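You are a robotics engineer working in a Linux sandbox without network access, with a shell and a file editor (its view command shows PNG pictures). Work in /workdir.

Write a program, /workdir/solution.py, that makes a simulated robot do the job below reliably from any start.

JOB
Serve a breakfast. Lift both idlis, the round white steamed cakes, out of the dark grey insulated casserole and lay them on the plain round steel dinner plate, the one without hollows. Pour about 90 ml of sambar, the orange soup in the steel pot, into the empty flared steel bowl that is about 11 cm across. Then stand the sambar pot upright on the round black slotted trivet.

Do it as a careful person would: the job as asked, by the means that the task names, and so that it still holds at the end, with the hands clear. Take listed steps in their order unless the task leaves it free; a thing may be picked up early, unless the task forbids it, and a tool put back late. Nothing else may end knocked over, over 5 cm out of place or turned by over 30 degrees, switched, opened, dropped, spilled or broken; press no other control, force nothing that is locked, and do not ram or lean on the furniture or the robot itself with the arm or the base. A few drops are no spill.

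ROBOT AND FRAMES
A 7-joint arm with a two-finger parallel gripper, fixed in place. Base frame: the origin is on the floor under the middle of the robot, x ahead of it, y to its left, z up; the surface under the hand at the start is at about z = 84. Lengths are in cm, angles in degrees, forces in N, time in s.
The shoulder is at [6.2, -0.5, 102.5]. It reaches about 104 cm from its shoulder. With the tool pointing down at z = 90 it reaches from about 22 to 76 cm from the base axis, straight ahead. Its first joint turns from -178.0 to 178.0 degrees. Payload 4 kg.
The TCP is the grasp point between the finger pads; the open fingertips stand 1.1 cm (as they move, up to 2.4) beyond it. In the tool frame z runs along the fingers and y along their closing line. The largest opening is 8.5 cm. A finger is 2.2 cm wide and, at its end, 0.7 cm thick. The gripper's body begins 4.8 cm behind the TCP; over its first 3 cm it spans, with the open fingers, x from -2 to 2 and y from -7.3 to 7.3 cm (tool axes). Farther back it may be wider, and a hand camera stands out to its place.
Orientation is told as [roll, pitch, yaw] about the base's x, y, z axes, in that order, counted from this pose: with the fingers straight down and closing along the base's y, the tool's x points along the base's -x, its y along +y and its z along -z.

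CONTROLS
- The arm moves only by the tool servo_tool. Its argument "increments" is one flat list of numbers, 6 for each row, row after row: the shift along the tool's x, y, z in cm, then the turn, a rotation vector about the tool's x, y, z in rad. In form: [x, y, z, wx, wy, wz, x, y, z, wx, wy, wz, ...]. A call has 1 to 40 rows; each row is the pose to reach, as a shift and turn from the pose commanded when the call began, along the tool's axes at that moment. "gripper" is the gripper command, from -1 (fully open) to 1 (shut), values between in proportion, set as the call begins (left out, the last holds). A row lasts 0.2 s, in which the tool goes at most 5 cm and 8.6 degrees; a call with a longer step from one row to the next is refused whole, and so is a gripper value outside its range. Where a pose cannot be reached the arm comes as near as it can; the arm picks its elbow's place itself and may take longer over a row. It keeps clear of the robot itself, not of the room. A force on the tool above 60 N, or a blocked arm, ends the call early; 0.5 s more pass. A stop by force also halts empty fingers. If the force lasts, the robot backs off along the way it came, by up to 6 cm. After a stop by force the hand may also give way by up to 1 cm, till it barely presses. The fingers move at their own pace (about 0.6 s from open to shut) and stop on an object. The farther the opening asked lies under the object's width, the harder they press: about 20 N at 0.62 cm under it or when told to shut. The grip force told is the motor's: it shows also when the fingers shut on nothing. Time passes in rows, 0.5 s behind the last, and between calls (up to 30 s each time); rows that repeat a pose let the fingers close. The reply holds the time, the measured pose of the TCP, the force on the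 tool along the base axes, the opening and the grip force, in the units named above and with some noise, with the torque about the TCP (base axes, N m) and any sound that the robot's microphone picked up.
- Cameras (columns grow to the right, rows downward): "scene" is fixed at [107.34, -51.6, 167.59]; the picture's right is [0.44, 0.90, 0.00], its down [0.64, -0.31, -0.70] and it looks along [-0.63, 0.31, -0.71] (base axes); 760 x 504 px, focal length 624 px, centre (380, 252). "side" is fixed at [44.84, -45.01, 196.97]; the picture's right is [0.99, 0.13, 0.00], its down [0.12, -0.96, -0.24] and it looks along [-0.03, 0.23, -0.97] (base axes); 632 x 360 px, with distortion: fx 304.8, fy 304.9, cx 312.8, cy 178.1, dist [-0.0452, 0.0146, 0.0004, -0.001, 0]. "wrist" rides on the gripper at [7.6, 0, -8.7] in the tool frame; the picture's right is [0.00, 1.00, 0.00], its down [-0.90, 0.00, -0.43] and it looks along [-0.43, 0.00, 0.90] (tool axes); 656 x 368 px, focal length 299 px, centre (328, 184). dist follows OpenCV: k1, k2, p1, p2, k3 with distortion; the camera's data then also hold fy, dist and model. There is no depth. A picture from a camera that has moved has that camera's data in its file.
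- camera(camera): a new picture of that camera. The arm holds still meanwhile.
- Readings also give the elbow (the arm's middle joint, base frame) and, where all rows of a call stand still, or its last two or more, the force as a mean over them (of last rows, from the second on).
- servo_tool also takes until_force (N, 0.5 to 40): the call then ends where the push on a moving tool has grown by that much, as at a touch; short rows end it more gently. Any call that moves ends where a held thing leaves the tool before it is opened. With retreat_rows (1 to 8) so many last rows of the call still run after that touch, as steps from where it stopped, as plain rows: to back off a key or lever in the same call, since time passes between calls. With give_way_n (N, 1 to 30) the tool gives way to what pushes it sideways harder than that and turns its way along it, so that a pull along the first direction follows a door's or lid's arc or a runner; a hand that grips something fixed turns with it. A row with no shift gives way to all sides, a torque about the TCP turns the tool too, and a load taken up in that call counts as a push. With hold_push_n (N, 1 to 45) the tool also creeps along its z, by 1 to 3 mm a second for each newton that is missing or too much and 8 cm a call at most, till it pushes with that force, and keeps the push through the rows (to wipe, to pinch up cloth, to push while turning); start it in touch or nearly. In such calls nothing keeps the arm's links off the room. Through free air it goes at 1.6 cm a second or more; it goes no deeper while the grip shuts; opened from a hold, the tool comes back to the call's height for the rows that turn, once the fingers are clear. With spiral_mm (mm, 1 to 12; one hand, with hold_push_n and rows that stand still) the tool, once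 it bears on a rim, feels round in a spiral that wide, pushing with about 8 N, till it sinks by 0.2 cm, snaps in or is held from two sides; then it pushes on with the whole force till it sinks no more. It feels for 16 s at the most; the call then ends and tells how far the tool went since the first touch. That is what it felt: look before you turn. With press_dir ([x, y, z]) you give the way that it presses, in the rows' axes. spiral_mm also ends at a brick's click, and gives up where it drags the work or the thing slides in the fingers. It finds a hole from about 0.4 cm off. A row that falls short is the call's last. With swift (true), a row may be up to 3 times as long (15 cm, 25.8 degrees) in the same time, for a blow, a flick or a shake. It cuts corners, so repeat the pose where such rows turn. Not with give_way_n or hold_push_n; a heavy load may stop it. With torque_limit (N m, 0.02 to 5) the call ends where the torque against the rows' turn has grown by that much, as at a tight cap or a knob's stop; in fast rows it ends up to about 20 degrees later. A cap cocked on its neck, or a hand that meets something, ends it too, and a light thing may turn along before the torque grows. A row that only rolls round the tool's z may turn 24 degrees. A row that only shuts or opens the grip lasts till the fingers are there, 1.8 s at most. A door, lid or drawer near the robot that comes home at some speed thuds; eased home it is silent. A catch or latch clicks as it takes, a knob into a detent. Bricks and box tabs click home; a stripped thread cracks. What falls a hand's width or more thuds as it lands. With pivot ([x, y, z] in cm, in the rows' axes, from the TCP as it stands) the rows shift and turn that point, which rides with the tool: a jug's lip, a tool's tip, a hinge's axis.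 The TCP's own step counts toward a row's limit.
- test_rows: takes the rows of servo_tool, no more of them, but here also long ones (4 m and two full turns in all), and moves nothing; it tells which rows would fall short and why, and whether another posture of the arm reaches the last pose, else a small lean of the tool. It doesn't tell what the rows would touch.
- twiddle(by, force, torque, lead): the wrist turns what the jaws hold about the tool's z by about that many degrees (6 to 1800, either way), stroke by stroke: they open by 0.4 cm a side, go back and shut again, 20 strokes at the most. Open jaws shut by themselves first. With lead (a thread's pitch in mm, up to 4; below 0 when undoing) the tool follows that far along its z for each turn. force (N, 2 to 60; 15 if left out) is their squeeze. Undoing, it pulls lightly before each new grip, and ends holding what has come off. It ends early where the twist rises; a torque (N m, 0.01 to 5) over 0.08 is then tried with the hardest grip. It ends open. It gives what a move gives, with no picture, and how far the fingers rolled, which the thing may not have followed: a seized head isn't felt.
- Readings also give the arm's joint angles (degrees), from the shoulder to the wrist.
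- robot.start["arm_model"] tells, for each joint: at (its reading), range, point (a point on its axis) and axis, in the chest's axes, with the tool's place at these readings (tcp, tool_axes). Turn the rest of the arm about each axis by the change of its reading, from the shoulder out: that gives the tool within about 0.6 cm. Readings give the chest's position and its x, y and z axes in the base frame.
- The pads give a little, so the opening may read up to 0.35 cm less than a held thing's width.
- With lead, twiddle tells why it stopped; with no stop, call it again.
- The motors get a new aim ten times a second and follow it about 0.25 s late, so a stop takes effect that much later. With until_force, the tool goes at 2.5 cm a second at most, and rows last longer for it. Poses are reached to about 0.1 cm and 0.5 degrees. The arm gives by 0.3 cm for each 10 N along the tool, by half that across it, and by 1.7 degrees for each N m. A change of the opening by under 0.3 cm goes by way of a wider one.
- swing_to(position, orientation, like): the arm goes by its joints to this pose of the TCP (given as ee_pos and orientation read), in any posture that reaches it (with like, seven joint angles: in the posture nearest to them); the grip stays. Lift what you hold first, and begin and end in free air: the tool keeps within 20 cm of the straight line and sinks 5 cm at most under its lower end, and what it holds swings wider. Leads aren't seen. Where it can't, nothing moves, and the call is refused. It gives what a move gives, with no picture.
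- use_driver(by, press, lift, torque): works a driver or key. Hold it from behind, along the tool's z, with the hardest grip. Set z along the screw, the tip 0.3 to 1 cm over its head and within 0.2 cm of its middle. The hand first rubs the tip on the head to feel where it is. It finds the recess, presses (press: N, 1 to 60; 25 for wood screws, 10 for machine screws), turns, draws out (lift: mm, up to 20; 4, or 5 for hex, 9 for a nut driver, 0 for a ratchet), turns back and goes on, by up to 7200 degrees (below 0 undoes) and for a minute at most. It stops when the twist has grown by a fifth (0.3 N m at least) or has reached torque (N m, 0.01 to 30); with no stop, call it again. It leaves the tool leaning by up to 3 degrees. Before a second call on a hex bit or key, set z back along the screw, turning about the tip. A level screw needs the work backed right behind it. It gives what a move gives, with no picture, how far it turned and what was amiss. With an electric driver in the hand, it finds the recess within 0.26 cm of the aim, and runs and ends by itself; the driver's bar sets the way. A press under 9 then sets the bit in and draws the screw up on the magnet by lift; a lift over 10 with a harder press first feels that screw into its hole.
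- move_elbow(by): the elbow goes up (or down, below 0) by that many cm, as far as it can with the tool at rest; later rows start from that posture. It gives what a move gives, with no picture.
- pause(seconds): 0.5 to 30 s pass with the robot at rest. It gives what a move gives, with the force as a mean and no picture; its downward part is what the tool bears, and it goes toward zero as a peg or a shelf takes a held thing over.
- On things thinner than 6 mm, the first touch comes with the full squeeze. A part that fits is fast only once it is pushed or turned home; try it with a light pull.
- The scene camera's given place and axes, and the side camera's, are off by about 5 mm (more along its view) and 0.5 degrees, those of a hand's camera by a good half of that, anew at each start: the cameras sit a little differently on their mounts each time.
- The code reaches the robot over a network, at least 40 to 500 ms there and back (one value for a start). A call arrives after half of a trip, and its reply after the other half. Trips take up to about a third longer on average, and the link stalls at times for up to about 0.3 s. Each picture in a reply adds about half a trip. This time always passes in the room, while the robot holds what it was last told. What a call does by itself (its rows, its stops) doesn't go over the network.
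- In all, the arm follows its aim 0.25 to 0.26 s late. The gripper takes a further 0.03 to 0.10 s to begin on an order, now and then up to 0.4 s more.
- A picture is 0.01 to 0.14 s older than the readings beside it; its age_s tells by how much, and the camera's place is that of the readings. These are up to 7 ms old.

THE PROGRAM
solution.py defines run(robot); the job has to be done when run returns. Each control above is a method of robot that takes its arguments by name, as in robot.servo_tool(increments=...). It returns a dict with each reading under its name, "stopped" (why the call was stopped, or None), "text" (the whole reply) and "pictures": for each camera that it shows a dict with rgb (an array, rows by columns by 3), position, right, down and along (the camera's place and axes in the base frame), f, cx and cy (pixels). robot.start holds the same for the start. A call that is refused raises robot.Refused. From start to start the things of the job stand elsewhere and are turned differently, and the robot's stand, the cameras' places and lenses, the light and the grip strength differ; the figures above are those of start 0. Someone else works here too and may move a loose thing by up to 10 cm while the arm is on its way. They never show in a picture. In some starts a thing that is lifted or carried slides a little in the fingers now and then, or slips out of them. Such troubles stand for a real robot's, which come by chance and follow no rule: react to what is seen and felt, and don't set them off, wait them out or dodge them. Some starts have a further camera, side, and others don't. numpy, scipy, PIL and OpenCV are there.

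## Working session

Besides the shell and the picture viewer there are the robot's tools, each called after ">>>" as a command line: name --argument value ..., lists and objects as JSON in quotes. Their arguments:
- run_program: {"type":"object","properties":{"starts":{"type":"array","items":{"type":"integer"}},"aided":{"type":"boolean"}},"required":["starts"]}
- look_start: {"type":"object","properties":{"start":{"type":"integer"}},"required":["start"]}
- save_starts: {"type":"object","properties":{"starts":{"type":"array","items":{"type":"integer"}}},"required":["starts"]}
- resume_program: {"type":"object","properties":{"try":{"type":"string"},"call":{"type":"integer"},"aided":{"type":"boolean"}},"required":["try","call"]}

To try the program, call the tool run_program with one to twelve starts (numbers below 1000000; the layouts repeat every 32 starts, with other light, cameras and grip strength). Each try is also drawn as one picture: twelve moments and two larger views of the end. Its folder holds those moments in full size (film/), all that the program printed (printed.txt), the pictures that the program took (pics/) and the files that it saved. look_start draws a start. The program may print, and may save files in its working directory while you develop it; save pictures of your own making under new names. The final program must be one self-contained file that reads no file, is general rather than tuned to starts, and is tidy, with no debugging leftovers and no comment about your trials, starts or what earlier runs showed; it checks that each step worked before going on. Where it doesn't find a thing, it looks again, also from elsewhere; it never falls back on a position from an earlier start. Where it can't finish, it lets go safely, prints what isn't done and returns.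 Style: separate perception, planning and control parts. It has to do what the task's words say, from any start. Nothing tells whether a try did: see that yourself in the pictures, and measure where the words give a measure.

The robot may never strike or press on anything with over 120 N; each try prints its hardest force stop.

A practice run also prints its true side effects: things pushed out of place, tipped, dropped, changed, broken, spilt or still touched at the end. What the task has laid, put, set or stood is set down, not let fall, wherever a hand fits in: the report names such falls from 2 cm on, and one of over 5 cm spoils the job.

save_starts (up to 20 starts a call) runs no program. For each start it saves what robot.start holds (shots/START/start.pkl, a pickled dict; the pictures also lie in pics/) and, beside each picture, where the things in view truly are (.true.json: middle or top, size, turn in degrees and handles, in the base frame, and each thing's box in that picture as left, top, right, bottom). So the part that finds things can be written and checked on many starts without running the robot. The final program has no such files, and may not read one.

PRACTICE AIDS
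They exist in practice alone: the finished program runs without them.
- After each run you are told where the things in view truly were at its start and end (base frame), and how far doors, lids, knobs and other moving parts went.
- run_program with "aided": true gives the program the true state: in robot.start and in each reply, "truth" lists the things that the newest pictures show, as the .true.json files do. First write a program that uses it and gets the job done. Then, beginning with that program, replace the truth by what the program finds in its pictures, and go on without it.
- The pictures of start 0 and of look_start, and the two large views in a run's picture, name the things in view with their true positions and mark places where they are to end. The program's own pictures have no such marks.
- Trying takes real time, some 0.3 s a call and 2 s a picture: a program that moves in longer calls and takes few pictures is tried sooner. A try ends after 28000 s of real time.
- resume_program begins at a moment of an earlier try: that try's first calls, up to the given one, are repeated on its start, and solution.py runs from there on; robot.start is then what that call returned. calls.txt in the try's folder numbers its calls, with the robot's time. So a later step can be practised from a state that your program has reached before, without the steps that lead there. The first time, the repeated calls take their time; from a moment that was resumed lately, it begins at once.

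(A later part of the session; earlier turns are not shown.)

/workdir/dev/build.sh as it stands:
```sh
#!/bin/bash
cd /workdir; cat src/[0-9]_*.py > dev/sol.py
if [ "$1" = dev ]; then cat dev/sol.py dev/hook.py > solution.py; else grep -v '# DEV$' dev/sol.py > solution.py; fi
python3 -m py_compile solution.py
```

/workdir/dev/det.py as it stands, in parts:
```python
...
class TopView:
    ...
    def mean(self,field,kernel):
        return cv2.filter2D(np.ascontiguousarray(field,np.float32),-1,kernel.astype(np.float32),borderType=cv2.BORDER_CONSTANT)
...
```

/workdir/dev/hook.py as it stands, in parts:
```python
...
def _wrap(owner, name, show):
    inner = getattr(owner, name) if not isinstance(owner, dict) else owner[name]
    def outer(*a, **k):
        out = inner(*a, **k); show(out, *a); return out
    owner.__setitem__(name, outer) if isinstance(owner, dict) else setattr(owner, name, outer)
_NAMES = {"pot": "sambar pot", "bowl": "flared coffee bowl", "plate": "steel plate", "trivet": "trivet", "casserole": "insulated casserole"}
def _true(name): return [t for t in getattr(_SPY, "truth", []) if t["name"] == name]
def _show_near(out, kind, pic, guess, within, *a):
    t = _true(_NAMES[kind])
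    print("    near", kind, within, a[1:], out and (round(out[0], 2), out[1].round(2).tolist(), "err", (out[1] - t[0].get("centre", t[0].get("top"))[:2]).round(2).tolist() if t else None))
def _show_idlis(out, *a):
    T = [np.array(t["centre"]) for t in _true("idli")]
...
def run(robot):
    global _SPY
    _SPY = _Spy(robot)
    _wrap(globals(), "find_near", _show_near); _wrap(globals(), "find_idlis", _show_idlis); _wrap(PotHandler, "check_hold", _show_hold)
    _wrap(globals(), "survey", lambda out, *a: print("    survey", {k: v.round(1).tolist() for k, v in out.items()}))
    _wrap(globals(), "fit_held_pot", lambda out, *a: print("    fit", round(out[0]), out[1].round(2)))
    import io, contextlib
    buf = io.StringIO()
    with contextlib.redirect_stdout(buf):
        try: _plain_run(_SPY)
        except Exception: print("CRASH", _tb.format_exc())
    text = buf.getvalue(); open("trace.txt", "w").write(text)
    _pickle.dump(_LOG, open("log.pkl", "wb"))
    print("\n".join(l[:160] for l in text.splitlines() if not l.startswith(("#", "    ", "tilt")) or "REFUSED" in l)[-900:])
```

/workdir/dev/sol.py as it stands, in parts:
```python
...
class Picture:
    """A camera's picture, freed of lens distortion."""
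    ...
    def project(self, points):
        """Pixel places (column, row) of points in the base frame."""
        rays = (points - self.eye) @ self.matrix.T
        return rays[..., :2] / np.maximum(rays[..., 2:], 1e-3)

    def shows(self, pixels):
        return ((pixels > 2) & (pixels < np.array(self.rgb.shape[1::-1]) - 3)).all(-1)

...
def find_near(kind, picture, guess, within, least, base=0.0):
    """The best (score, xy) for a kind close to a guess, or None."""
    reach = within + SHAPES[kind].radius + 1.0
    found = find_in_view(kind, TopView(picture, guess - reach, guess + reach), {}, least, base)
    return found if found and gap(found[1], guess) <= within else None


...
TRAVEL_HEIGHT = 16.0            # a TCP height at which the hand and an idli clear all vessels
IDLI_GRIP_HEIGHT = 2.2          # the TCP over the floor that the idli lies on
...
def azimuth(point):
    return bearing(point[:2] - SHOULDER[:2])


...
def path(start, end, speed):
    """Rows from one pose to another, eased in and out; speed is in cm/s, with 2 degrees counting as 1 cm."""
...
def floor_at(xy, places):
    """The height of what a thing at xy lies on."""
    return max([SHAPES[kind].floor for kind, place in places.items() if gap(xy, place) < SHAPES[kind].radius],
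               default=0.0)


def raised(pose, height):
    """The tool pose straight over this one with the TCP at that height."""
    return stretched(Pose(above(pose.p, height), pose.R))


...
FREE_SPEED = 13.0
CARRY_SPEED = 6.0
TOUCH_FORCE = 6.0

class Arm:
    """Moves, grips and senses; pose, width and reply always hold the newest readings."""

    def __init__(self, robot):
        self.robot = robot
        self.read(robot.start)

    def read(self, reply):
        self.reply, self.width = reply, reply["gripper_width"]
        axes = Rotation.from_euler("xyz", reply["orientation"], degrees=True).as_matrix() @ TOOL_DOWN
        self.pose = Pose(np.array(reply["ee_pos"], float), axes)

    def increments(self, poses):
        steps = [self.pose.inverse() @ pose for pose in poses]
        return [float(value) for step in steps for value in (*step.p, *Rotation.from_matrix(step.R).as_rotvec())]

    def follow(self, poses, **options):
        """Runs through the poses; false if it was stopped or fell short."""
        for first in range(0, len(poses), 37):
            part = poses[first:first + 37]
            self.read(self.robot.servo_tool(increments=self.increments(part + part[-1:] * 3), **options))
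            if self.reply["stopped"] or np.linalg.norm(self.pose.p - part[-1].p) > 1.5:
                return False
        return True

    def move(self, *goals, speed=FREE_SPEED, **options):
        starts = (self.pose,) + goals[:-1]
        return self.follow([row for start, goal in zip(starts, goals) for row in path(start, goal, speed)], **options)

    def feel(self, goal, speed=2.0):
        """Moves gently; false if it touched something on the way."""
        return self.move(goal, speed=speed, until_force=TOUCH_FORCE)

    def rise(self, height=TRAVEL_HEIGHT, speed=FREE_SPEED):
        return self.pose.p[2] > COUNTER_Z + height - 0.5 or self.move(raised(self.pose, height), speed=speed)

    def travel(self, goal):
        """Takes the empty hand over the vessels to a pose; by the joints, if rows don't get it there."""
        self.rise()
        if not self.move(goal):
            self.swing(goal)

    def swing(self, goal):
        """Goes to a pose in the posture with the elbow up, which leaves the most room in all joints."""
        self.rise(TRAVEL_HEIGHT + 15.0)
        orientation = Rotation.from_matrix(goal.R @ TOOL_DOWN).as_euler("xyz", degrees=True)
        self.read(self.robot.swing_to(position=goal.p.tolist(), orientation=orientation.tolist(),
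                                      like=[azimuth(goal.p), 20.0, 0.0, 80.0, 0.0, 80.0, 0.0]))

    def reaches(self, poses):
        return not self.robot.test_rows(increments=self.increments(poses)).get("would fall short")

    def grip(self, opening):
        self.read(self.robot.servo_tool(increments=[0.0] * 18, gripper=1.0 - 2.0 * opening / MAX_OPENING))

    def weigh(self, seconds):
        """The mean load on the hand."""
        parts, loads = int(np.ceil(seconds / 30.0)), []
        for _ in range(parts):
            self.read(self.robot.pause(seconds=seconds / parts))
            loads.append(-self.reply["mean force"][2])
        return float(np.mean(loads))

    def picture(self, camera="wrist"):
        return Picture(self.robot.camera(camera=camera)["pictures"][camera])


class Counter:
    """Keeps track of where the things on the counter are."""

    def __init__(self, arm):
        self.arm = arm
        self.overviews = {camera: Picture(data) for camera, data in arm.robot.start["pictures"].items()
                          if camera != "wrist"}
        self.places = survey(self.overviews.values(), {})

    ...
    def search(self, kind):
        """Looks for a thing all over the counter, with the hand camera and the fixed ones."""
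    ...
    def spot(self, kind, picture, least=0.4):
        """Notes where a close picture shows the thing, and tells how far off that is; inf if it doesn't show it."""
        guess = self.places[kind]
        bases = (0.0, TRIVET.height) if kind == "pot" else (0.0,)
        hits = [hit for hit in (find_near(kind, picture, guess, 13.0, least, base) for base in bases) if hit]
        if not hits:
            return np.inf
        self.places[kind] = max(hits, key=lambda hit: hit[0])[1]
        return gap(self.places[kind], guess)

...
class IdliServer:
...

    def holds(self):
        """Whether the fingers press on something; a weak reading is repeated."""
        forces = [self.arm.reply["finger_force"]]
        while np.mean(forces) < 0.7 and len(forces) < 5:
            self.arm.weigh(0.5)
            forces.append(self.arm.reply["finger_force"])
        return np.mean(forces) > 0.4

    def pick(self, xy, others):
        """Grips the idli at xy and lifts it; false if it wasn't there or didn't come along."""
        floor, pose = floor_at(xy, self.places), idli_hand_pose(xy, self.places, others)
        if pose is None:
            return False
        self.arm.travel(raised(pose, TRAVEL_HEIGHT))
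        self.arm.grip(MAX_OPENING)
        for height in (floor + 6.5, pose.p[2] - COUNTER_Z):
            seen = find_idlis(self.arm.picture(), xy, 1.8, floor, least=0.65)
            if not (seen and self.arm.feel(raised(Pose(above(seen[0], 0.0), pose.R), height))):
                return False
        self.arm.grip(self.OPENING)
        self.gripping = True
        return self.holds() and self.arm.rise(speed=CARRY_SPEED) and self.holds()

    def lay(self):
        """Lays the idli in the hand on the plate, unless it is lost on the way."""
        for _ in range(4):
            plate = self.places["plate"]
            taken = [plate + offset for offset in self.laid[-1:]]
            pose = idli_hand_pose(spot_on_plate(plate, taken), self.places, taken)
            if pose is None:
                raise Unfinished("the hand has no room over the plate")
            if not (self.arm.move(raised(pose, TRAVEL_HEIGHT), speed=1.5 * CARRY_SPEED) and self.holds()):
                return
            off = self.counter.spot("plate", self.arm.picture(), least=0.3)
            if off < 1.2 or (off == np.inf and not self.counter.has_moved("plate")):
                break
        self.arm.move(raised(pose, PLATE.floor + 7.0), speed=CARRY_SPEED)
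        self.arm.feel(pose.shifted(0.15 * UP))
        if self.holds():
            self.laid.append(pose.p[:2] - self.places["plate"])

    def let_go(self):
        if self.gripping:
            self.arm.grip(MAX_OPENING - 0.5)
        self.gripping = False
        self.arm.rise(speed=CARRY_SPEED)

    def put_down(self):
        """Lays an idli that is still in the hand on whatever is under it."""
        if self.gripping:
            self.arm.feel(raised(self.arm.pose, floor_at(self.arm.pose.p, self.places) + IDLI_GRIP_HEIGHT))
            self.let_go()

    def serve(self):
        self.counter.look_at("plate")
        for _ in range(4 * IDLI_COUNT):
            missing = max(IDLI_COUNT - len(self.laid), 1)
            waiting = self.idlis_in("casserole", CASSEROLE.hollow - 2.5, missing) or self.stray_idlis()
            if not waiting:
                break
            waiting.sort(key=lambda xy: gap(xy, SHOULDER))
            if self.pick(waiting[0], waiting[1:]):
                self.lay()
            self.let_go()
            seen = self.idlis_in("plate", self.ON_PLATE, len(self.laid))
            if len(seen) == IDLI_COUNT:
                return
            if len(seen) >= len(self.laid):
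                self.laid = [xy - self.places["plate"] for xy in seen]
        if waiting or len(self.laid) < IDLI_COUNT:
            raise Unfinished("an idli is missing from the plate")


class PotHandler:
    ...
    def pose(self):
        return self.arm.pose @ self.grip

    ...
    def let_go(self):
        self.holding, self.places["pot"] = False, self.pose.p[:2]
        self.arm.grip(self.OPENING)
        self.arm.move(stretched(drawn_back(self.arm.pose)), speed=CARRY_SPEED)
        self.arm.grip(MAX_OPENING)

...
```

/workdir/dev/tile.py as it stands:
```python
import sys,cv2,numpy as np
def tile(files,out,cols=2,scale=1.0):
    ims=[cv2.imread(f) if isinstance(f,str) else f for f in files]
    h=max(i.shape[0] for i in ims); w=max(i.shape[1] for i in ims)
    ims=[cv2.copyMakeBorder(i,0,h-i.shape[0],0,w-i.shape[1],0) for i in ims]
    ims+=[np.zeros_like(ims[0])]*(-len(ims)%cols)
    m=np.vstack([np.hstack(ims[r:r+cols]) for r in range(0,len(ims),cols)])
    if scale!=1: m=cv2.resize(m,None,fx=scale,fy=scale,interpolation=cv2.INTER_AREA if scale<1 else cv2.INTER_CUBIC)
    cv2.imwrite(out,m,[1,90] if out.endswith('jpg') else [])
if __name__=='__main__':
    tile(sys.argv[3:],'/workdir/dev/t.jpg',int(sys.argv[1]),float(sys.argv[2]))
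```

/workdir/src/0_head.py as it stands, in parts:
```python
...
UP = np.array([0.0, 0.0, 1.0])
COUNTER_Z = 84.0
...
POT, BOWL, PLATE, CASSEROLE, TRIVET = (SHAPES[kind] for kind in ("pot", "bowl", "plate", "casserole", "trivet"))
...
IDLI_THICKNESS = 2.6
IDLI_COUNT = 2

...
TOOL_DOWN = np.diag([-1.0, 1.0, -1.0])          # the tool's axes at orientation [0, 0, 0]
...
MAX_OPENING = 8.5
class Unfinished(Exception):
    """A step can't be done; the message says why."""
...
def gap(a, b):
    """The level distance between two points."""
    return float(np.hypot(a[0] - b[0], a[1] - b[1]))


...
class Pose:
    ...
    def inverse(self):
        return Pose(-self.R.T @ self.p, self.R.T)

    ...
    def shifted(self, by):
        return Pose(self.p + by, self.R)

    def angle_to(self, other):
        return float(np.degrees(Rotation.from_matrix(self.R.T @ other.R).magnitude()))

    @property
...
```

```bash
cd /workdir
for s in 9 13; do echo == $s; grep -E "    hold|advance.* F|tip_back|lower" runs/020_start$s/trace.txt | sed -E 's/<serve_sambar//; s/q\[.*//; s/move<move<//' | cut -c1-150; done; for s in 7 8 9 11 12 13; do grep -E "near (bowl|trivet)" runs/020_start$s/trace.txt | sed -E 's/    near //; s/\[[-0-9., ]*\], .err.,//' | tr -d "' " | tr '\n' ' '; echo; echo; done
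```

```text
== 9
#55 t160.7 advance<pick_up [33.53, 8.51, 93.13] [-10.8, -0.2, -146.1] F-8.8 w1.46 g19.3 
    hold True [-0.32 -0.29 -0.54  1.72  1.02] tilt 1.9 true tilt 0 err [ 0.  -0.5  0. ]
#59 t165.2 advance<carry<pour [40.65, 14.84, 92.78] [-13.0, -0.4, -141.4] F-9.13 w1.46 g19.4 
    hold True [-0.18 -0.19 -1.37  0.83  0.43] tilt 1.5 true tilt 2 err [-0.  -0.3 -0. ]
#62 t170.0 advance<carry<pour [47.64, 21.28, 92.91] [-11.9, -1.5, -135.7] F-9.47 w1.46 g19.5 
    hold True [-0.23 -0.22 -0.89  1.3   0.42] tilt 0.7 true tilt 2 err [ 0.  -0.3 -0.1]
#66 t174.6 advance<carry<pour [54.64, 27.66, 92.78] [-12.0, -1.0, -131.0] F-9.17 w1.46 g20.1 
    hold True [-0.23 -0.22 -1.37  0.97  0.19] tilt 0.4 true tilt 2 err [ 0.1 -0.4  0.1]
#70 t178.8 advance<tip<pour [53.67, 28.3, 96.74] [2.2, -1.2, -130.6] F-9.25 w1.36 g19.6 
    hold True [ 0.32 -0.1  -3.13  0.36 -1.54] tilt 13.7 true tilt 13 err [ 0.2 -0.   0.1]
#72 t182.8 advance<tip<pour [51.92, 29.85, 100.3] [16.6, -3.4, -130.5] F-9.27 w1.22 g20.3 
    hold True [ 0.47  0.05  1.32 -0.21 -1.22] tilt 27.8 true tilt 28 err [-0.3 -0.3  0.2]
#74 t186.5 advance<tip<pour [50.08, 31.52, 102.88] [31.1, -0.2, -128.3] F-9.48 w1.21 g19.9 
    hold True [ 0.51  0.04  0.76 -0.28 -0.89] tilt 41.8 true tilt 42 err [-0.3 -0.1  0.2]
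#127 t445.9 tip_back<pour [54.76, 27.45, 93.51] [-10.9, 0.9, -129.4] F-8.41 w1.21 g20.2 
    hold True [ 0.54 -0.06 -0.68  0.9  -1.35] tilt 1.9 true tilt 1 err [ 0.  -0.3 -0. ]
#130 t450.2 advance<carry<stand_on_trivet [49.27, 16.55, 93.64] [-11.8, -0.9, -146.1] F-8.09 w1.13 g20.1 
    hold True [ 0.73 -0.14  0.57  1.46 -4.51] tilt 1.7 true tilt 2 err [-0.  -0.3  0.1]
#133 t454.6 advance<carry<stand_on_trivet [42.92, 6.11, 93.8] [-12.7, 0.9, -161.3] F-8.42 w1.13 g19.8 
    hold True [ 0.73 -0.12  1.57 -0.67 -4.65] tilt 2.5 true tilt 1 err [-0.3 -0.2  0.4]
#136 t458.9 advance<carry<stand_on_trivet [36.5, -3.39, 93.8] [-10.4, 1.4, -177.0] F-8.27 w1.13 g19.7 
    hold True [ 0.77 -0.24  1.23  1.58 -4.28] tilt 2.1 true tilt 1 err [-0.4 -0.3 -0. ]
#139 t463.7 advance<carry<stand_on_trivet [30.29, -12.72, 95.67] [-12.2, 1.6, 167.3] F-8.23 w1.13 g19.5 
    hold True [ 1.   -0.1  -0.72 -0.31 -5.41] tilt 2.8 true tilt 1 err [-0.2 -0.1  0.1]
#142 t467.6 advance<carry<stand_on_trivet [24.23, -21.27, 95.83] [-10.9, -1.0, 152.7] F-8.33 w1.13 g19.7 
    hold True [ 0.92 -0.18  0.72  0.8  -4.62] tilt 2.0 true tilt 2 err [-0.4 -0.1 -0.1]
#144 t470.1 lower<stand_on_trivet [24.23, -21.19, 94.5] [-11.8, 0.9, 151.9] F-8.68 w1.13 g19.4 
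#145 t472.8 move<lower<stand_on_trivet [24.33, -21.16, 93.34] [-11.9, 0.9, 151.9] F-6.6 w1.13 g19.8 
#146 t473.9 weigh<lower<stand_on_trivet [24.33, -21.17, 93.34] [-11.9, 0.9, 151.9] F-6.32 w1.13 g20.5 
#147 t475.6 move<lower<stand_on_trivet [24.31, -21.19, 93.33] [-12.1, 1.0, 151.9] F-0.75 w1.13 g19.4 
#148 t476.7 weigh<lower<stand_on_trivet [24.3, -21.2, 93.33] [-12.1, 1.0, 151.9] F0.0 w1.13 g19.4 
#149 t478.9 grip<let_go<lower<stand_on_trivet [24.29, -21.19, 93.33] [-12.1, 1.1, 151.9] F-0.62 w4.19 g0.1 
#150 t481.9 move<let_go<lower<stand_on_trivet [23.24, -22.84, 102.92] [-11.7, 0.6, 151.8] F0.17 w4.19 g0.0 
#151 t483.5 grip<let_go<lower<stand_on_trivet [23.24, -22.84, 102.92] [-11.7, 0.6, 151.8] F0.16 w8.52 g0.0 
== 13
#59 t177.8 advance<pick_up [46.88, -2.25, 93.06] [-10.5, -0.2, -171.5] F-9.08 w1.57 g15.9 
    hold True [ 0.09 -0.02 -0.84  0.01  1.99] tilt 0.8 true tilt 0 err [-0.3 -0.1 -0.1]
#63 t183.4 advance<carry<pour [48.71, 6.11, 93.25] [-11.4, -0.5, -154.7] F-9.21 w1.57 g16.6 
    hold True [-0.   -0.05 -0.29  0.55  2.69] tilt 0.2 true tilt 1 err [-0.3 -0.3 -0.1]
#66 t188.6 advance<carry<pour [50.19, 15.26, 93.01] [-11.7, -0.2, -137.8] F-9.24 w1.57 g16.2 
    hold True [-0.04 -0.13  0.13  1.11  3.35] tilt 0.5 true tilt 1 err [-0.2 -0.5 -0.1]
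#69 t193.6 advance<tip<pour [49.29, 16.08, 96.96] [2.2, 0.5, -138.5] F-8.93 w1.57 g15.7 
    hold True [ 0.01 -0.19 -1.62  1.31  2.1 ] tilt 14.6 true tilt 13 err [ 0.1 -0.3 -0.1]
#71 t197.7 advance<tip<pour [47.67, 17.75, 100.03] [16.2, -0.4, -138.0] F-8.98 w1.57 g15.9 
    hold True [ 0.16  0.03 -0.66  0.21  2.75] tilt 27.4 true tilt 27 err [-0.2 -0.3 -0.2]
#73 t202.1 advance<tip<pour [46.0, 19.37, 102.54] [30.5, 1.4, -137.6] F-9.22 w1.38 g16.7 
    hold True [ 0.64  0.03 -1.17 -0.71  1.43] tilt 40.8 true tilt 41 err [-0.2 -0.2  0.1]
#119 t418.5 tip_back<pour [50.38, 15.02, 93.66] [-10.4, -1.4, -136.7] F-8.24 w1.31 g17.5 
    hold True [ 0.86  0.13 -1.8  -1.1   1.98] tilt 0.7 true tilt 1 err [-0.2 -0.1 -0. ]
#122 t424.4 advance<carry<stand_on_trivet [45.24, 2.36, 93.95] [-9.9, -1.8, -157.7] F-8.12 w1.31 g17.6 
    hold True [ 0.84  0.19 -1.4  -1.41  1.75] tilt 0.5 true tilt 1 err [-0.3 -0.  -0.1]
#125 t429.9 advance<carry<stand_on_trivet [39.66, -9.42, 93.83] [-9.8, -1.4, -178.9] F-8.2 w1.31 g17.4 
    hold True [ 0.49 -0.04 -1.18 -0.02  1.04] tilt 1.2 true tilt 1 err [-0.2 -0.2  0.1]
#129 t436.2 advance<carry<stand_on_trivet [34.31, -20.11, 95.4] [-10.9, -0.8, 160.3] F-8.14 w1.31 g17.3 
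    hold True [ 0.74  0.18 -2.89 -1.49  0.27] tilt 2.5 true tilt 0 err [0.1 0.  0. ]
#133 t442.0 advance<carry<stand_on_trivet [29.09, -29.59, 95.56] [-9.5, -3.0, 140.3] F-8.34 w1.31 g17.1 
    hold True [ 0.81  0.07 -3.11  0.54  0.44] tilt 2.0 true tilt 2 err [-0.1 -0.  -0.3]
#135 t445.2 lower<stand_on_trivet [29.18, -29.66, 94.42] [-11.5, -3.2, 140.4] F-8.3 w1.31 g17.5 
#136 t448.3 move<lower<stand_on_trivet [29.21, -29.69, 93.12] [-11.9, -2.7, 140.5] F-6.5 w1.31 g16.9 
#137 t449.6 weigh<lower<stand_on_trivet [29.23, -29.69, 93.14] [-11.8, -2.8, 140.3] F-7.26 w1.31 g17.4 
#138 t451.7 move<lower<stand_on_trivet [29.2, -29.69, 93.12] [-11.9, -2.7, 140.2] F-1.48 w1.31 g17.2 
#139 t453.0 weigh<lower<stand_on_trivet [29.2, -29.7, 93.11] [-11.9, -2.7, 140.2] F-1.27 w1.31 g17.2 
#140 t455.7 grip<let_go<lower<stand_on_trivet [29.19, -29.7, 93.09] [-12.0, -2.4, 140.3] F-0.77 w4.26 g0.0 
#141 t458.9 move<let_go<lower<stand_on_trivet [28.42, -31.48, 102.69] [-11.3, -3.0, 140.2] F0.12 w4.26 g0.0 
#142 t460.8 grip<let_go<lower<stand_on_trivet [28.42, -31.48, 102.68] [-11.3, -3.0, 140.2] F-0.04 w8.52 g0.0 
trivet13.0(0.0,)(0.7,[0.17,-0.11]) bowl13.0(0.0,)(0.91,[0.06,0.09]) trivet13.0(0.0,)None bowl3.0()(0.81,[0.66,-0.21]) bowl1.8()None bowl13.0()None bowl3.0()(0.89,[0.36,0.69]) bowl1.8()(0.89,[0.36,0.69]) bowl3.0()(0.81,[0.66,-0.21]) bowl1.8()None bowl13.0()None bowl3.0()(0.89,[0.36,0.69]) bowl1.8()(0.89,[0.36,0.69]) bowl3.0()(0.81,[0.66,-0.21]) bowl1.8()(0.46,[0.36,-0.21]) bowl3.0()(0.81,[0.66,-0.21]) bowl1.8()(0.42,[0.36,-0.21]) trivet3.0()(0.65,[0.3,0.03]) trivet1.8()(0.67,[0.26,-0.01]) trivet3.0()(0.65,[0.3,0.03]) trivet1.8()(0.66,[0.26,-0.01]) trivet3.0()(0.65,[0.3,0.03]) trivet1.8()(0.65,[0.26,-0.01]) trivet3.0()(0.65,[0.3,0.03]) trivet1.8()(0.69,[0.26,-0.01]) trivet3.0()(0.65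,[0.3,0.03]) trivet1.8()(0.51,[0.26,-0.01]) bowl13.0(0.0,)(0.93,[0.06,0.01]) trivet13.0(0.0,)None 

trivet13.0(0.0,)(0.63,[0.26,0.01]) bowl13.0(0.0,)(0.92,[-0.01,0.24]) trivet13.0(0.0,)None bowl3.0()(0.92,[0.16,1.07]) bowl1.8()(0.92,[0.2,1.12]) bowl3.0()(0.92,[0.16,1.07]) bowl1.8()(0.92,[0.2,1.12]) bowl3.0()(0.92,[0.16,1.07]) bowl1.8()(0.83,[0.2,1.12]) trivet3.0()(0.67,[0.22,1.27]) trivet1.8()None trivet13.0()None trivet3.0()(0.55,[0.76,0.51]) trivet1.8()(0.52,[0.96,0.41]) trivet3.0()(0.67,[0.22,1.27]) trivet1.8()None trivet13.0()None trivet3.0()(0.55,[0.76,0.51]) trivet1.8()(0.52,[0.96,0.41]) trivet3.0()(0.67,[0.22,1.27]) trivet1.8()None trivet13.0()None trivet3.0()(0.55,[0.76,0.51]) trivet1.8()None trivet13.0()None trivet3.0()(0.67,[0.22,1.27]) trivet1.8()None trivet13.0()None trivet3.0()(0.55,[0.76,0.51]) trivet1.8()None trivet13.0()None bowl13.0(0.0,)(0.93,[-0.01,0.24]) trivet13.0(0.0,)None 

trivet13.0(0.0,)(0.62,[-0.09,-0.14]) bowl13.0(0.0,)(0.85,[-0.04,-0.08]) trivet13.0(0.0,)None bowl3.0()(0.82,[0.83,-1.59]) bowl1.8()(0.83,[0.9,-1.76]) bowl3.0()(0.82,[0.83,-1.59]) bowl1.8()(0.35,[0.9,-1.76]) bowl3.0()(0.82,[0.83,-1.59]) bowl1.8()None bowl13.0()None bowl3.0()(0.87,[0.41,-0.75]) bowl1.8()(0.75,[0.36,-0.52]) bowl3.0()(0.82,[0.83,-1.59]) bowl1.8()None bowl13.0()None bowl3.0()(0.87,[0.41,-0.75]) bowl1.8()(0.67,[0.36,-0.52]) trivet3.0()(0.63,[0.87,-0.8]) trivet1.8()(0.62,[0.96,-0.7]) trivet3.0()(0.63,[0.87,-0.8]) trivet1.8()(0.63,[0.96,-0.7]) trivet3.0()(0.63,[0.87,-0.8]) trivet1.8()(0.64,[0.96,-0.7]) trivet3.0()(0.63,[0.87,-0.8]) trivet1.8()(0.67,[0.96,-0.7]) trivet3.0()(0.63,[0.87,-0.8]) trivet1.8()(0.45,[0.96,-0.7]) bowl13.0(0.0,)(0.87,[-0.04,-0.08]) trivet13.0(0.0,)None 

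trivet13.0(0.0,)(0.68,[-0.3,-0.07]) bowl13.0(0.0,)(0.94,[-0.13,-0.26]) trivet13.0(0.0,)(0.63,[-0.14,-0.16]) bowl3.0()(0.8,[0.7,-0.86]) bowl1.8()(0.8,[0.55,-0.77]) bowl3.0()(0.8,[0.7,-0.86]) bowl1.8()None bowl13.0()None bowl3.0()(0.87,[0.17,-0.56]) bowl1.8()(0.87,[0.17,-0.56]) bowl3.0()(0.8,[0.7,-0.86]) bowl1.8()None bowl13.0()None bowl3.0()(0.87,[0.17,-0.56]) bowl1.8()(0.62,[0.17,-0.26]) 

trivet13.0(0.0,)(0.55,[-0.14,0.03]) bowl13.0(0.0,)(0.94,[0.06,-0.01]) trivet13.0(0.0,)None bowl3.0()(0.84,[-0.35,-0.63]) bowl1.8()(0.86,[-0.46,-0.53]) bowl3.0()(0.84,[-0.35,-0.63]) bowl1.8()(0.86,[-0.46,-0.53]) bowl3.0()(0.84,[-0.35,-0.63]) bowl1.8()None bowl13.0()None bowl3.0()(0.85,[0.36,-1.81]) bowl1.8()(0.81,[0.36,-1.81]) bowl3.0()(0.84,[-0.35,-0.63]) bowl1.8()None bowl13.0()None bowl3.0()(0.85,[0.36,-1.81]) bowl1.8()None bowl13.0()None trivet3.0()(0.68,[-1.09,-0.39]) trivet1.8()(0.67,[-0.95,-0.42]) trivet3.0()(0.68,[-1.09,-0.39]) trivet1.8()(0.67,[-1.12,-0.42]) trivet3.0()(0.68,[-1.09,-0.39]) trivet1.8()(0.68,[-0.95,-0.42]) trivet3.0()(0.68,[-1.09,-0.39]) trivet1.8()(0.67,[-0.95,-0.42]) trivet3.0()(0.68,[-1.09,-0.39]) trivet1.8()(0.46,[-0.95,-0.42]) bowl13.0(0.0,)(0.96,[0.06,-0.01]) trivet13.0(0.0,)None 

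trivet13.0(0.0,)(0.44,[-0.06,-0.2]) bowl13.0(0.0,)(0.69,[0.24,-0.18]) trivet13.0(0.0,)None bowl3.0()(0.89,[-0.44,1.05]) bowl1.8()(0.88,[-0.38,0.9]) bowl3.0()(0.89,[-0.44,1.05]) bowl1.8()(0.89,[-0.38,0.9]) bowl3.0()(0.89,[-0.44,1.05]) bowl1.8()(0.91,[-0.38,0.9]) trivet3.0()(0.57,[0.08,0.79]) trivet1.8()(0.58,[-0.04,0.94]) trivet3.0()(0.57,[0.08,0.79]) trivet1.8()(0.57,[-0.04,0.94]) trivet3.0()(0.57,[0.08,0.79]) trivet1.8()None trivet13.0()None trivet3.0()(0.55,[-0.52,-0.11]) trivet1.8()None trivet13.0()None trivet3.0()(0.57,[0.08,0.79]) trivet1.8()None trivet13.0()None trivet3.0()(0.55,[-0.52,-0.11]) trivet1.8()None trivet13.0()None bowl13.0(0.0,)(0.69,[0.24,-0.18]) trivet13.0(0.0,)None 
```

```bash
cd /workdir && grep -E "pic[0-9]+ wrist.*(look_at|overlook|idlis_in|pick|lay)|    near (plate|casserole|pot)|idlis \[|survey" runs/020_start13/trace.txt | cut -c1-170 | head -50; cat dev/pics.py
```

```text
    survey {'pot': [45.2, 6.0], 'trivet': [34.4, -22.2], 'casserole': [65.7, -28.1], 'plate': [34.2, -53.3], 'mould': [69.5, -0.9], 'bowl': [32.7, 32.0]}
#4 pic0 wrist picture<look_at<serve
    near plate 13.0 (0.0,) (0.83, [35.28, -53.04], 'err', [0.18, -0.04])
#6 pic1 wrist picture<look_at<idlis_in<serve
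    near casserole 13.0 (0.0,) (0.83, [65.92, -29.18], 'err', [0.22, -0.08])
    idlis [[65.84, -24.67], [65.71, -33.5]] true [[65.9, -24.6, 86.5], [65.7, -33.5, 86.5]]
#9 pic2 wrist picture<pick<serve
    idlis [[65.86, -24.71]] true [[65.9, -24.6, 86.5], [65.7, -33.5, 86.5]]
#11 pic3 wrist picture<pick<serve
    idlis [[65.94, -24.82]] true [[65.9, -24.6, 86.5], [65.7, -33.5, 86.5]]
#16 pic4 wrist picture<lay<serve
    near plate 13.0 (0.0,) (0.51, [35.06, -52.94], 'err', [-0.04, 0.06])
#22 pic5 wrist picture<look_at<idlis_in<serve
    near plate 13.0 (0.0,) (0.78, [35.31, -53.01], 'err', [0.21, -0.01])
    idlis [[37.37, -56.52]] true [[37.3, -56.5, 85.6], [65.7, -33.5, 86.5]]
#24 pic6 wrist picture<look_at<idlis_in<serve
    near casserole 13.0 (0.0,) (0.81, [65.95, -29.15], 'err', [0.25, -0.05])
    idlis [[65.73, -33.52]] true [[37.3, -56.5, 85.6], [65.7, -33.5, 86.5]]
#27 pic7 wrist picture<pick<serve
    idlis [[65.58, -33.82]] true [[37.3, -56.5, 85.6], [65.7, -33.5, 86.5]]
#29 pic8 wrist picture<pick<serve
    idlis [[65.89, -33.67]] true [[37.3, -56.5, 85.6], [65.7, -33.5, 86.5]]
#38 pic9 wrist picture<lay<serve
    near plate 13.0 (0.0,) (0.31, [35.25, -53.23], 'err', [0.15, -0.23])
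#44 pic10 wrist picture<look_at<idlis_in<serve
    near plate 13.0 (0.0,) (0.78, [35.29, -53.08], 'err', [0.19, -0.08])
    idlis [[33.47, -49.32], [37.35, -56.5]] true [[37.3, -56.5, 85.6], [33.2, -49.4, 85.6]]
#46 pic11 wrist picture<overlook<serve_sambar
    survey {'pot': [45.9, 6.4], 'mould': [69.5, -1.8], 'bowl': [33.4, 32.1]}
#48 pic12 wrist picture<look_at<serve_sambar
#50 pic13 wrist picture<look_at<soup_served<serve_sambar
#52 pic14 wrist picture<look_at<serve_sambar
    near pot 13.0 (0.0,) (0.64, [45.69, 5.87], 'err', [-0.01, -0.23])
    near pot 13.0 (1.8,) (0.46, [46.86, 6.3], 'err', [1.16, 0.2])
#55 pic15 wrist picture<pick_up<serve_sambar
    near pot 1.8 (0.0,) (0.54, [45.96, 5.3], 'err', [0.26, -0.8])
#58 pic16 wrist picture<pick_up<serve_sambar
#60 pic17 wrist picture<seen_slip<check_hold<outer<advance<pick_up<serve_sambar
#144 pic47 wrist picture<look_at<soup_served<serve_sambar
#152 pic51 wrist picture<look_at<serve_sambar
    near pot 13.0 (0.0,) (0.64, [33.9, -22.9], 'err', [-0.6, 0.4])
    near pot 13.0 (1.8,) (0.64, [34.55, -23.65], 'err', [0.05, -0.35])
import pickle,sys,cv2,glob
sys.path.insert(0,'/workdir/dev')
from tile import tile
# usage: pics.py cols scale run:idx,idx run:a-b ...
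ims=[]
for a in sys.argv[3:]:
    r,ix=a.split(':'); d=glob.glob(f'/workdir/runs/{r}*')[0] if not glob.glob(f'/workdir/runs/{r}') else f'/workdir/runs/{r}'
    L=pickle.load(open(d+'/log.pkl','rb')); I=[]
    for p in ix.split(','):
        I+= list(range(int(p.split('-')[0]),min(int(p.split('-')[1])+1,len(L)))) if '-' in p else [int(p)]
    for i in I:
        t,c,rep,m=L[i]; im=rep['pictures'][c]['rgb'][:,:,::-1].copy()
        cv2.putText(im,f"{r} {i} {t[8:50]}",(5,20),0,.6,(0,255,0),2); ims.append(im)
tile(ims,'/workdir/dev/t.jpg',int(sys.argv[1]),float(sys.argv[2]))
```

```bash
cd /workdir && python3 dev/pics.py 3 0.75 020_start13:9,10,12,13,14,15,16,47,51
```

```text
(no output)
```

View /workdir/dev/t.jpg

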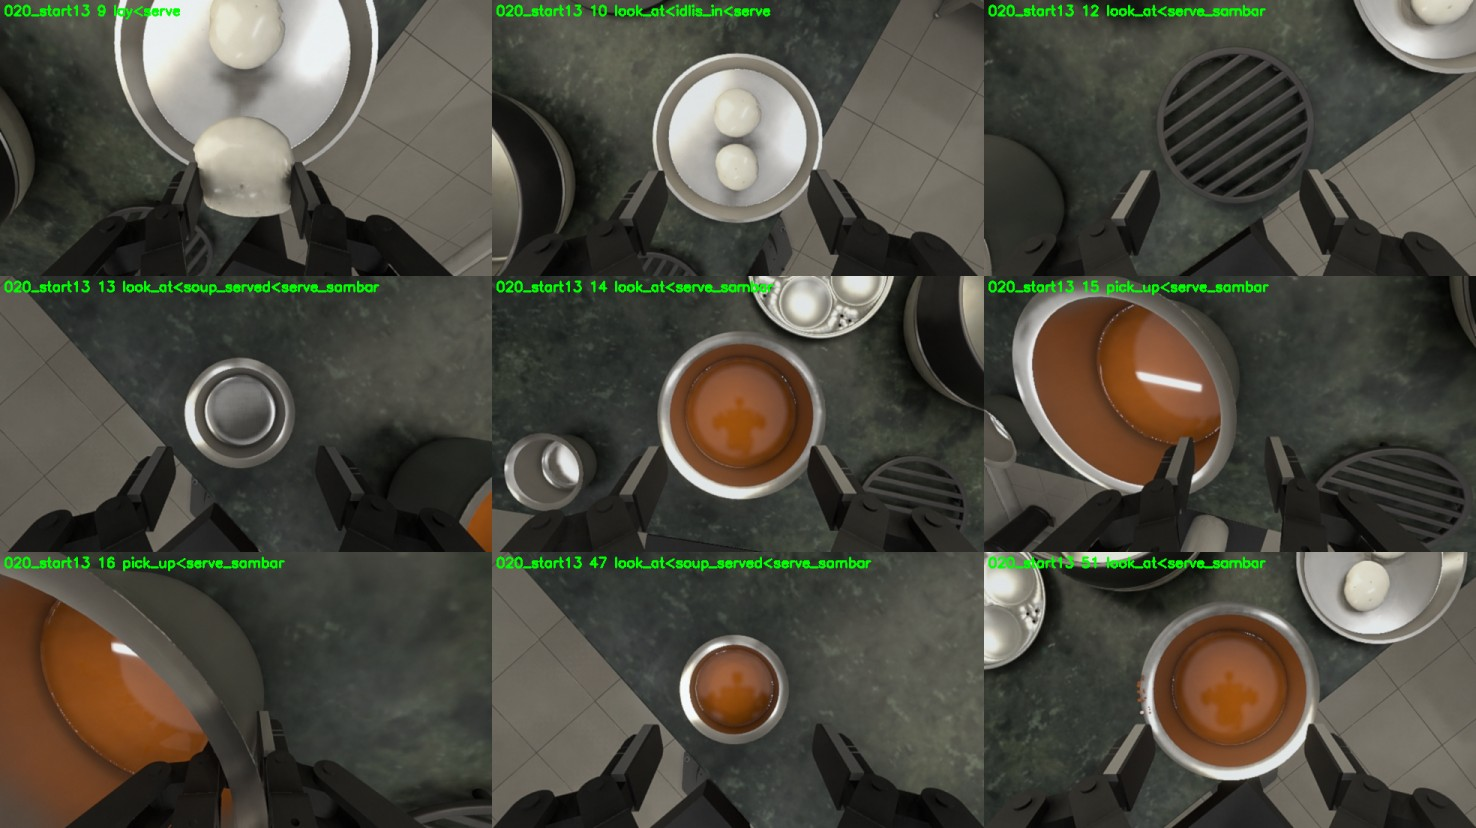

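```bash
cd /workdir && for r in runs/017_* runs/020_*; do python3 - $r <<'E'
import sys,re,numpy as np
L=[l for l in open(sys.argv[1]+'/trace.txt') if re.match(r'#\d+ t\d',l)]
g=[];F=[];E=[];ge=[]
for l in L:
    m=re.search(r' F(\S+) w(\S+) g(\S+)',l); f,w,gg=map(float,m.groups())
    if 4.7<w<5.4 and 'serve_sambar' not in l:
        g.append(gg)
        if float(re.search(r'\[\S+ \S+ (\S+)\]',l).group(1))>90: F.append(f)
    if w>7.8: E.append(f); ge.append(gg)
print(sys.argv[1][5:],g,'held F',round(np.mean(F),2),'empty F',round(np.mean(E),2),round(np.std(E),2),len(E),'g',max(ge))
E
done
```

```text
017_start0 [1.5, 1.3, 0.8, 1.3, 1.6, 1.7, 1.2, 0.8, 1.0, 1.0] held F -0.41 empty F -0.03 0.16 23 g 0.2
017_start10 [1.9, 1.1, 1.0, 0.7, 1.3, 2.2, 1.3, 1.2, 0.4, 0.7] held F -0.43 empty F -0.01 0.14 26 g 0.2
017_start22 [1.7, 1.2, 1.4, 1.5, 1.0, 1.5, 1.1, 1.0, 1.3, 1.0] held F -0.42 empty F -0.07 0.2 24 g 0.1
017_start23 [1.4, 1.2, 1.0, 1.1, 1.2, 2.0, 0.9, 1.1, 1.1, 1.2] held F -0.48 empty F 0.03 0.18 23 g 0.2
020_start11 [1.5, 1.4, 1.6, 1.7, 1.5, 1.5, 1.0, 0.9, 0.7, 1.5] held F -0.32 empty F 0.01 0.28 25 g 0.2
020_start12 [1.2, 1.3, 0.8, 1.1, 1.5, 2.2, 1.2, 1.0, 1.0, 1.0] held F -0.38 empty F 0.0 0.19 32 g 0.2
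020_start13 [1.8, 1.0, 1.1, 0.6, 0.8, 1.3, 0.1, 0.6, 0.7, 0.9, 0.7, 0.7, 1.1, 1.2] held F -0.39 empty F 0.02 0.21 31 g 0.3
020_start7 [1.6, 1.1, 0.9, 0.8, 1.3, 1.0, 0.8, 1.1, 0.3, 1.1] held F -0.45 empty F -0.01 0.16 34 g 0.2
020_start8 [2.2, 1.0, 1.1, 1.3, 1.8, 1.2, 0.7, 1.0, 0.7, 1.2] held F -0.34 empty F 0.01 0.15 30 g 0.2
020_start9 [1.5, 1.7, 1.3, 1.0, 1.5, 1.4, 1.2, 1.0, 0.8, 1.7] held F -0.39 empty F 0.04 0.16 32 g 0.4
```

```bash
cd /workdir && python3 - <<'E'
p='/workdir/src/3_control.py'; s=open(p).read()
a=s.index("class Arm:"); b=s.index("class Counter:")
s=s[:a]+'''class Arm:
    """Moves, grips and senses; pose, width and reply always hold the newest readings."""

    RETRIES = 2         # a call may be broken off

    def __init__(self, robot):
        self.robot = robot
        self.read(robot.start)

    def read(self, reply):
        self.reply, self.width = reply, reply["gripper_width"]
        axes = Rotation.from_euler("xyz", reply["orientation"], degrees=True).as_matrix() @ TOOL_DOWN
        self.pose = Pose(np.array(reply["ee_pos"], float), axes)

    def ask(self, control, **arguments):
        """Makes a call that can be repeated as it is."""
        for _ in range(self.RETRIES):
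            with suppress(self.robot.Refused):
                return control(**arguments)
        return control(**arguments)

    def increments(self, poses):
        steps = [self.pose.inverse() @ pose for pose in poses]
        return [float(value) for step in steps for value in (*step.p, *Rotation.from_matrix(step.R).as_rotvec())]

    def follow(self, poses, **options):
        """Runs through the poses; false if it was stopped or fell short."""
        refusals = 0
        while poses:
            part, poses = poses[:37], poses[37:]
            try:
                self.read(self.robot.servo_tool(increments=self.increments(part + part[-1:] * 3), **options))
            except self.robot.Refused:
                refusals += 1
                if refusals > self.RETRIES:
                    raise
                self.weigh(0.5)
                poses = part[int(np.argmin([self.pose.distance_to(pose) for pose in part])):] + poses
                continue
            if self.reply["stopped"] or np.linalg.norm(self.pose.p - part[-1].p) > 1.5:
                return False
        return True

    def move(self, *goals, speed=FREE_SPEED, **options):
        starts = (self.pose,) + goals[:-1]
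        return self.follow([row for start, goal in zip(starts, goals) for row in path(start, goal, speed)], **options)

    def feel(self, goal, speed=2.0):
        """Moves gently; false if it touched something on the way."""
        return self.move(goal, speed=speed, until_force=TOUCH_FORCE)

    def rise(self, height=TRAVEL_HEIGHT, speed=FREE_SPEED):
        return self.pose.p[2] > COUNTER_Z + height - 0.5 or self.move(raised(self.pose, height), speed=speed)

    def travel(self, goal):
        """Takes the empty hand over the vessels to a pose; by the joints, if rows don't get it there."""
        if not (self.rise() and self.move(goal)):
            self.swing(goal)

    def swing(self, goal):
        """Goes to a pose in the posture with the elbow up, which leaves the most room in all joints."""
        self.rise(2 * TRAVEL_HEIGHT)
        if self.pose.p[2] < COUNTER_Z + TRAVEL_HEIGHT - 1.0:
            raise Unfinished("the hand can't get clear of the vessels")
        high = raised(goal, max(goal.p[2] - COUNTER_Z, 1.5 * TRAVEL_HEIGHT))
        orientation = Rotation.from_matrix(high.R @ TOOL_DOWN).as_euler("xyz", degrees=True)
        self.read(self.ask(self.robot.swing_to, position=high.p.tolist(), orientation=orientation.tolist(),
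                           like=[azimuth(high.p), 20.0, 0.0, 80.0, 0.0, 80.0, 0.0]))
        if self.pose.distance_to(goal) > 1.0:
            self.move(goal)

    def reaches(self, poses):
        return not self.ask(self.robot.test_rows, increments=self.increments(poses)).get("would fall short")

    def grip(self, opening):
        self.read(self.ask(self.robot.servo_tool, increments=[0.0] * 18, gripper=1.0 - 2.0 * opening / MAX_OPENING))

    def weigh(self, seconds):
        """The mean load on the hand."""
        parts, loads = int(np.ceil(seconds / 10.0)), []
        for _ in range(parts):
            self.read(self.ask(self.robot.pause, seconds=seconds / parts))
            loads.append(-self.reply["mean force"][2])
        return float(np.mean(loads))

    def picture(self, camera="wrist"):
        return Picture(self.ask(self.robot.camera, camera=camera)["pictures"][camera])


'''+s[b:]
s=s.replace('''        bases = (0.0, TRIVET.height) if kind == "pot" else (0.0,)
''','''        bases = np.arange(-0.9, 0.7 + (TRIVET.height if kind == "pot" else 0.0), 0.5)    # the camera may sit off
''')
a=s.index("    def holds(self):"); b=s.index("    def pick(self")
s=s[:a]+'''    def holds(self):
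        """Whether a lifted idli is still in the hand: the fingers press on it, or its weight shows."""
        return self.arm.reply["finger_force"] > 0.9 or self.arm.weigh(8.0) > IDLI_WEIGHT / 2

'''+s[b:]
s=s.replace("return self.holds() and self.arm.rise(speed=CARRY_SPEED) and self.holds()","return self.arm.rise(speed=CARRY_SPEED) and self.holds()")
s=s.replace('''        self.arm.move(raised(pose, PLATE.floor + 7.0), speed=CARRY_SPEED)
        self.arm.feel(pose.shifted(0.15 * UP))
        if self.holds():
            self.laid.append(pose.p[:2] - self.places["plate"])
''','''        if self.arm.move(raised(pose, PLATE.floor + 6.0), speed=CARRY_SPEED) and self.holds():
            self.arm.feel(pose.shifted(0.15 * UP))
            self.laid.append(pose.p[:2] - self.places["plate"])
            self.let_go()
''')
a=s.index("    def let_go(self):\n        if self.gripping:"); b=s.index("    def serve(self):")
s=s[:a]+'''    def let_go(self):
        self.arm.grip(MAX_OPENING - 0.5)
        self.gripping = False

    def put_down(self):
        """Opens the fingers; an idli that is still in them is first laid on whatever is under it."""
        if self.gripping:
            if self.holds():
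                self.arm.feel(raised(self.arm.pose, floor_at(self.arm.pose.p, self.places) + IDLI_GRIP_HEIGHT))
            self.let_go()

'''+s[b:]
s=s.replace('''                self.lay()
            self.let_go()
''','''                self.lay()
            self.put_down()
            self.arm.rise(speed=CARRY_SPEED)
''')
open(p,'w').write(s)
p='/workdir/src/0_head.py'; s=open(p).read()
s=s.replace("IDLI_COUNT = 2","IDLI_WEIGHT = 0.4\nIDLI_COUNT = 2")
s=s.replace('''    def angle_to(self, other):
        return float(np.degrees(Rotation.from_matrix(self.R.T @ other.R).magnitude()))
''','''    def distance_to(self, other):
        """In cm, with 2 degrees counting as 1 cm."""
        angle = np.degrees(Rotation.from_matrix(self.R.T @ other.R).magnitude())
        return float(np.hypot(np.linalg.norm(other.p - self.p), angle / 2))
''')
open(p,'w').write(s)
E
grep -n "angle_to" src/*; dev/build.sh dev
cat > dev/c6.py <<'E'
import pickle,sys,glob,time,numpy as np
sys.path.insert(0,'dev')
from sol import *
N={"pot": "sambar pot", "bowl": "flared coffee bowl", "plate": "steel plate", "trivet": "trivet", "casserole": "insulated casserole"}
for r in sys.argv[1:]:
    L=pickle.load(open(r+'/log.pkl','rb')); out=[]
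    for w,cam,rep,last in L:
        if cam!='wrist' or not ('look_at' in w or 'lay' in w): continue
        pic=Picture(rep['pictures']['wrist']); T=rep['truth']; T=T if isinstance(T,list) else T['things']
        best=None
        for kind,n in N.items():
            for t in T:
                if t['name']==n:
                    p=np.array(t.get('centre',t.get('top')),float); d=np.linalg.norm(pic.project(p)-[328,184])
                    if best is None or d<best[0]: best=(d,kind,p[:2])
        _,kind,p=best
        if 'lay' in w: kind='plate'; p=np.array([t.get('centre',t.get('top')) for t in T if t['name']=='steel plate'][0][:2])
        t0=time.process_time()
        hits=[(h[0],b,gap(h[1],p)) for b in np.arange(-0.9,0.7+(1.8 if kind=='pot' else 0),0.5) for h in [find_near(kind,pic,p+[.5,.3],13.0,0.25,b)] if h]
        h=max(hits,default=(0,0,9)); out.append(f"{kind[:3]}{'*' if 'lay' in w else ''} {h[0]:.2f}/{h[1]:.1f}/{h[2]:.1f}")
    print(r[5:],' '.join(out),round(time.process_time()-t0,1))
E
python3 dev/c6.py runs/020_*
```

```text
020_start11 pla 0.96/0.1/0.3 cas 0.82/-0.4/0.4 pla* 0.66/0.1/0.3 pla 0.93/0.1/0.3 cas 0.82/0.6/0.4 pla* 0.45/0.1/0.4 pla 0.92/0.1/0.3 tri 0.63/0.1/0.4 bow 0.95/-0.4/0.3 pot 0.91/-0.4/0.4 1.5Traceback (most recent call last):
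  File "/workdir/dev/c6.py", line 6, in <module>
    L=pickle.load(open(r+'/log.pkl','rb')); out=[]
                  ~~~~^^^^^^^^^^^^^^^^^^^
FileNotFoundError: [Errno 2] No such file or directory: 'runs/020_start12/log.pkl'
```

```bash
cd /workdir && python3 dev/c6.py $(dirname $(ls runs/0[12]*/log.pkl | grep -E "017|020")); df -h . | tail -1
```

```text
017_start0 pla 0.95/0.1/0.1 cas 0.84/0.1/0.1 pla* 0.73/0.1/0.1 pla 0.94/0.1/0.1 cas 0.84/0.1/0.1 pla* 0.42/0.1/0.0 pla 0.93/0.1/0.1 tri 0.67/0.1/0.1 bow 0.94/0.1/0.0 pot 0.95/0.1/0.1 bow 0.87/-0.4/0.1 pot 0.70/1.6/0.0 1.4
017_start10 pla 0.94/0.1/0.4 cas 0.82/0.1/0.4 pla* 0.62/0.1/0.3 pla 0.90/0.1/0.4 cas 0.82/-0.4/0.4 pla* 0.42/0.1/0.3 pla 0.88/0.1/0.4 tri 0.63/0.1/0.3 bow 0.95/-0.4/0.4 pot 0.92/-0.4/0.4 bow 0.89/-0.4/0.3 tri 0.00/0.0/9.0 0.6
017_start22 pla 0.93/-0.4/0.1 cas 0.82/-0.9/0.1 pla* 0.63/-0.4/0.3 pla 0.90/-0.4/0.0 cas 0.80/-0.9/0.1 pla* 0.43/-0.4/0.2 pla 0.88/-0.4/0.1 tri 0.69/-0.9/0.3 bow 0.96/-0.9/0.2 pot 0.92/-0.9/0.2 bow 0.87/-0.9/0.2 tri 0.00/0.0/9.0 0.6
017_start23 pla 0.94/0.1/0.4 cas 0.85/0.1/0.3 pla* 0.67/0.1/0.3 pla 0.89/0.1/0.4 cas 0.84/0.1/0.5 pla* 0.44/0.1/0.4 pla 0.87/0.1/0.4 tri 0.69/0.1/0.4 bow 0.94/-0.4/0.4 pot 0.89/-0.4/0.4 bow 0.86/-0.4/0.4 tri 0.00/0.0/9.0 0.6
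020_start11 pla 0.96/0.1/0.3 cas 0.82/-0.4/0.4 pla* 0.66/0.1/0.3 pla 0.93/0.1/0.3 cas 0.82/0.6/0.4 pla* 0.45/0.1/0.4 pla 0.92/0.1/0.3 tri 0.63/0.1/0.4 bow 0.95/-0.4/0.3 pot 0.91/-0.4/0.4 1.2
020_start13 pla 0.95/-0.4/0.2 cas 0.84/0.1/0.3 pla* 0.68/-0.4/0.1 pla 0.91/-0.4/0.2 cas 0.82/0.1/0.3 pla* 0.47/-0.4/0.2 pla 0.90/-0.4/0.2 tri 0.63/-0.9/0.1 bow 0.96/-0.9/0.0 pot 0.92/-0.9/0.0 bow 0.97/-0.9/0.0 pot 0.89/1.1/0.1 1.2
/dev/vda        252G  1.9G   80G   3% /
```

```bash
cd /workdir && sed -i 's/bases = np.arange(-0.9, 0.7 + (TRIVET.height if kind == "pot" else 0.0), 0.5)/bases = np.arange(-1.3, 0.8 + (TRIVET.height if kind == "pot" else 0.0), 0.5)/' src/3_control.py && python3 - <<'E'
p='/workdir/dev/hook.py'; s=open(p).read()
s=s.replace('''    t = _true(_NAMES[kind])
''','''    t = _true(_NAMES[kind])
    if _sys._getframe(2).f_code.co_name == "<genexpr>": return
''').replace('''    _wrap(globals(), "survey",''','''    _wrap(Counter, "spot", lambda out, c, kind, *a: print("    spot", kind, round(out, 2), c.places[kind].round(1), [t.get("centre", t.get("top")) for t in _true(_NAMES[kind])][:1]))
    _wrap(globals(), "survey",''').replace('''    _pickle.dump(_LOG, open("log.pkl", "wb"))
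''','''    import gzip
    _pickle.dump(_LOG, gzip.open("log.pkl.gz", "wb", 1))
''').replace('''not l.startswith(("#", "    ", "tilt"))''','''not l.startswith(("#", "    ", "tilt", "levels"))''')
open(p,'w').write(s)
p='/workdir/dev/pics.py'; s=open(p).read()
s=s.replace("import pickle,","import gzip,pickle,").replace("open(d+'/log.pkl','rb')","gzip.open(d+'/log.pkl.gz','rb')")
open(p,'w').write(s)
E
dev/build.sh dev
```

```text
(no output)
```

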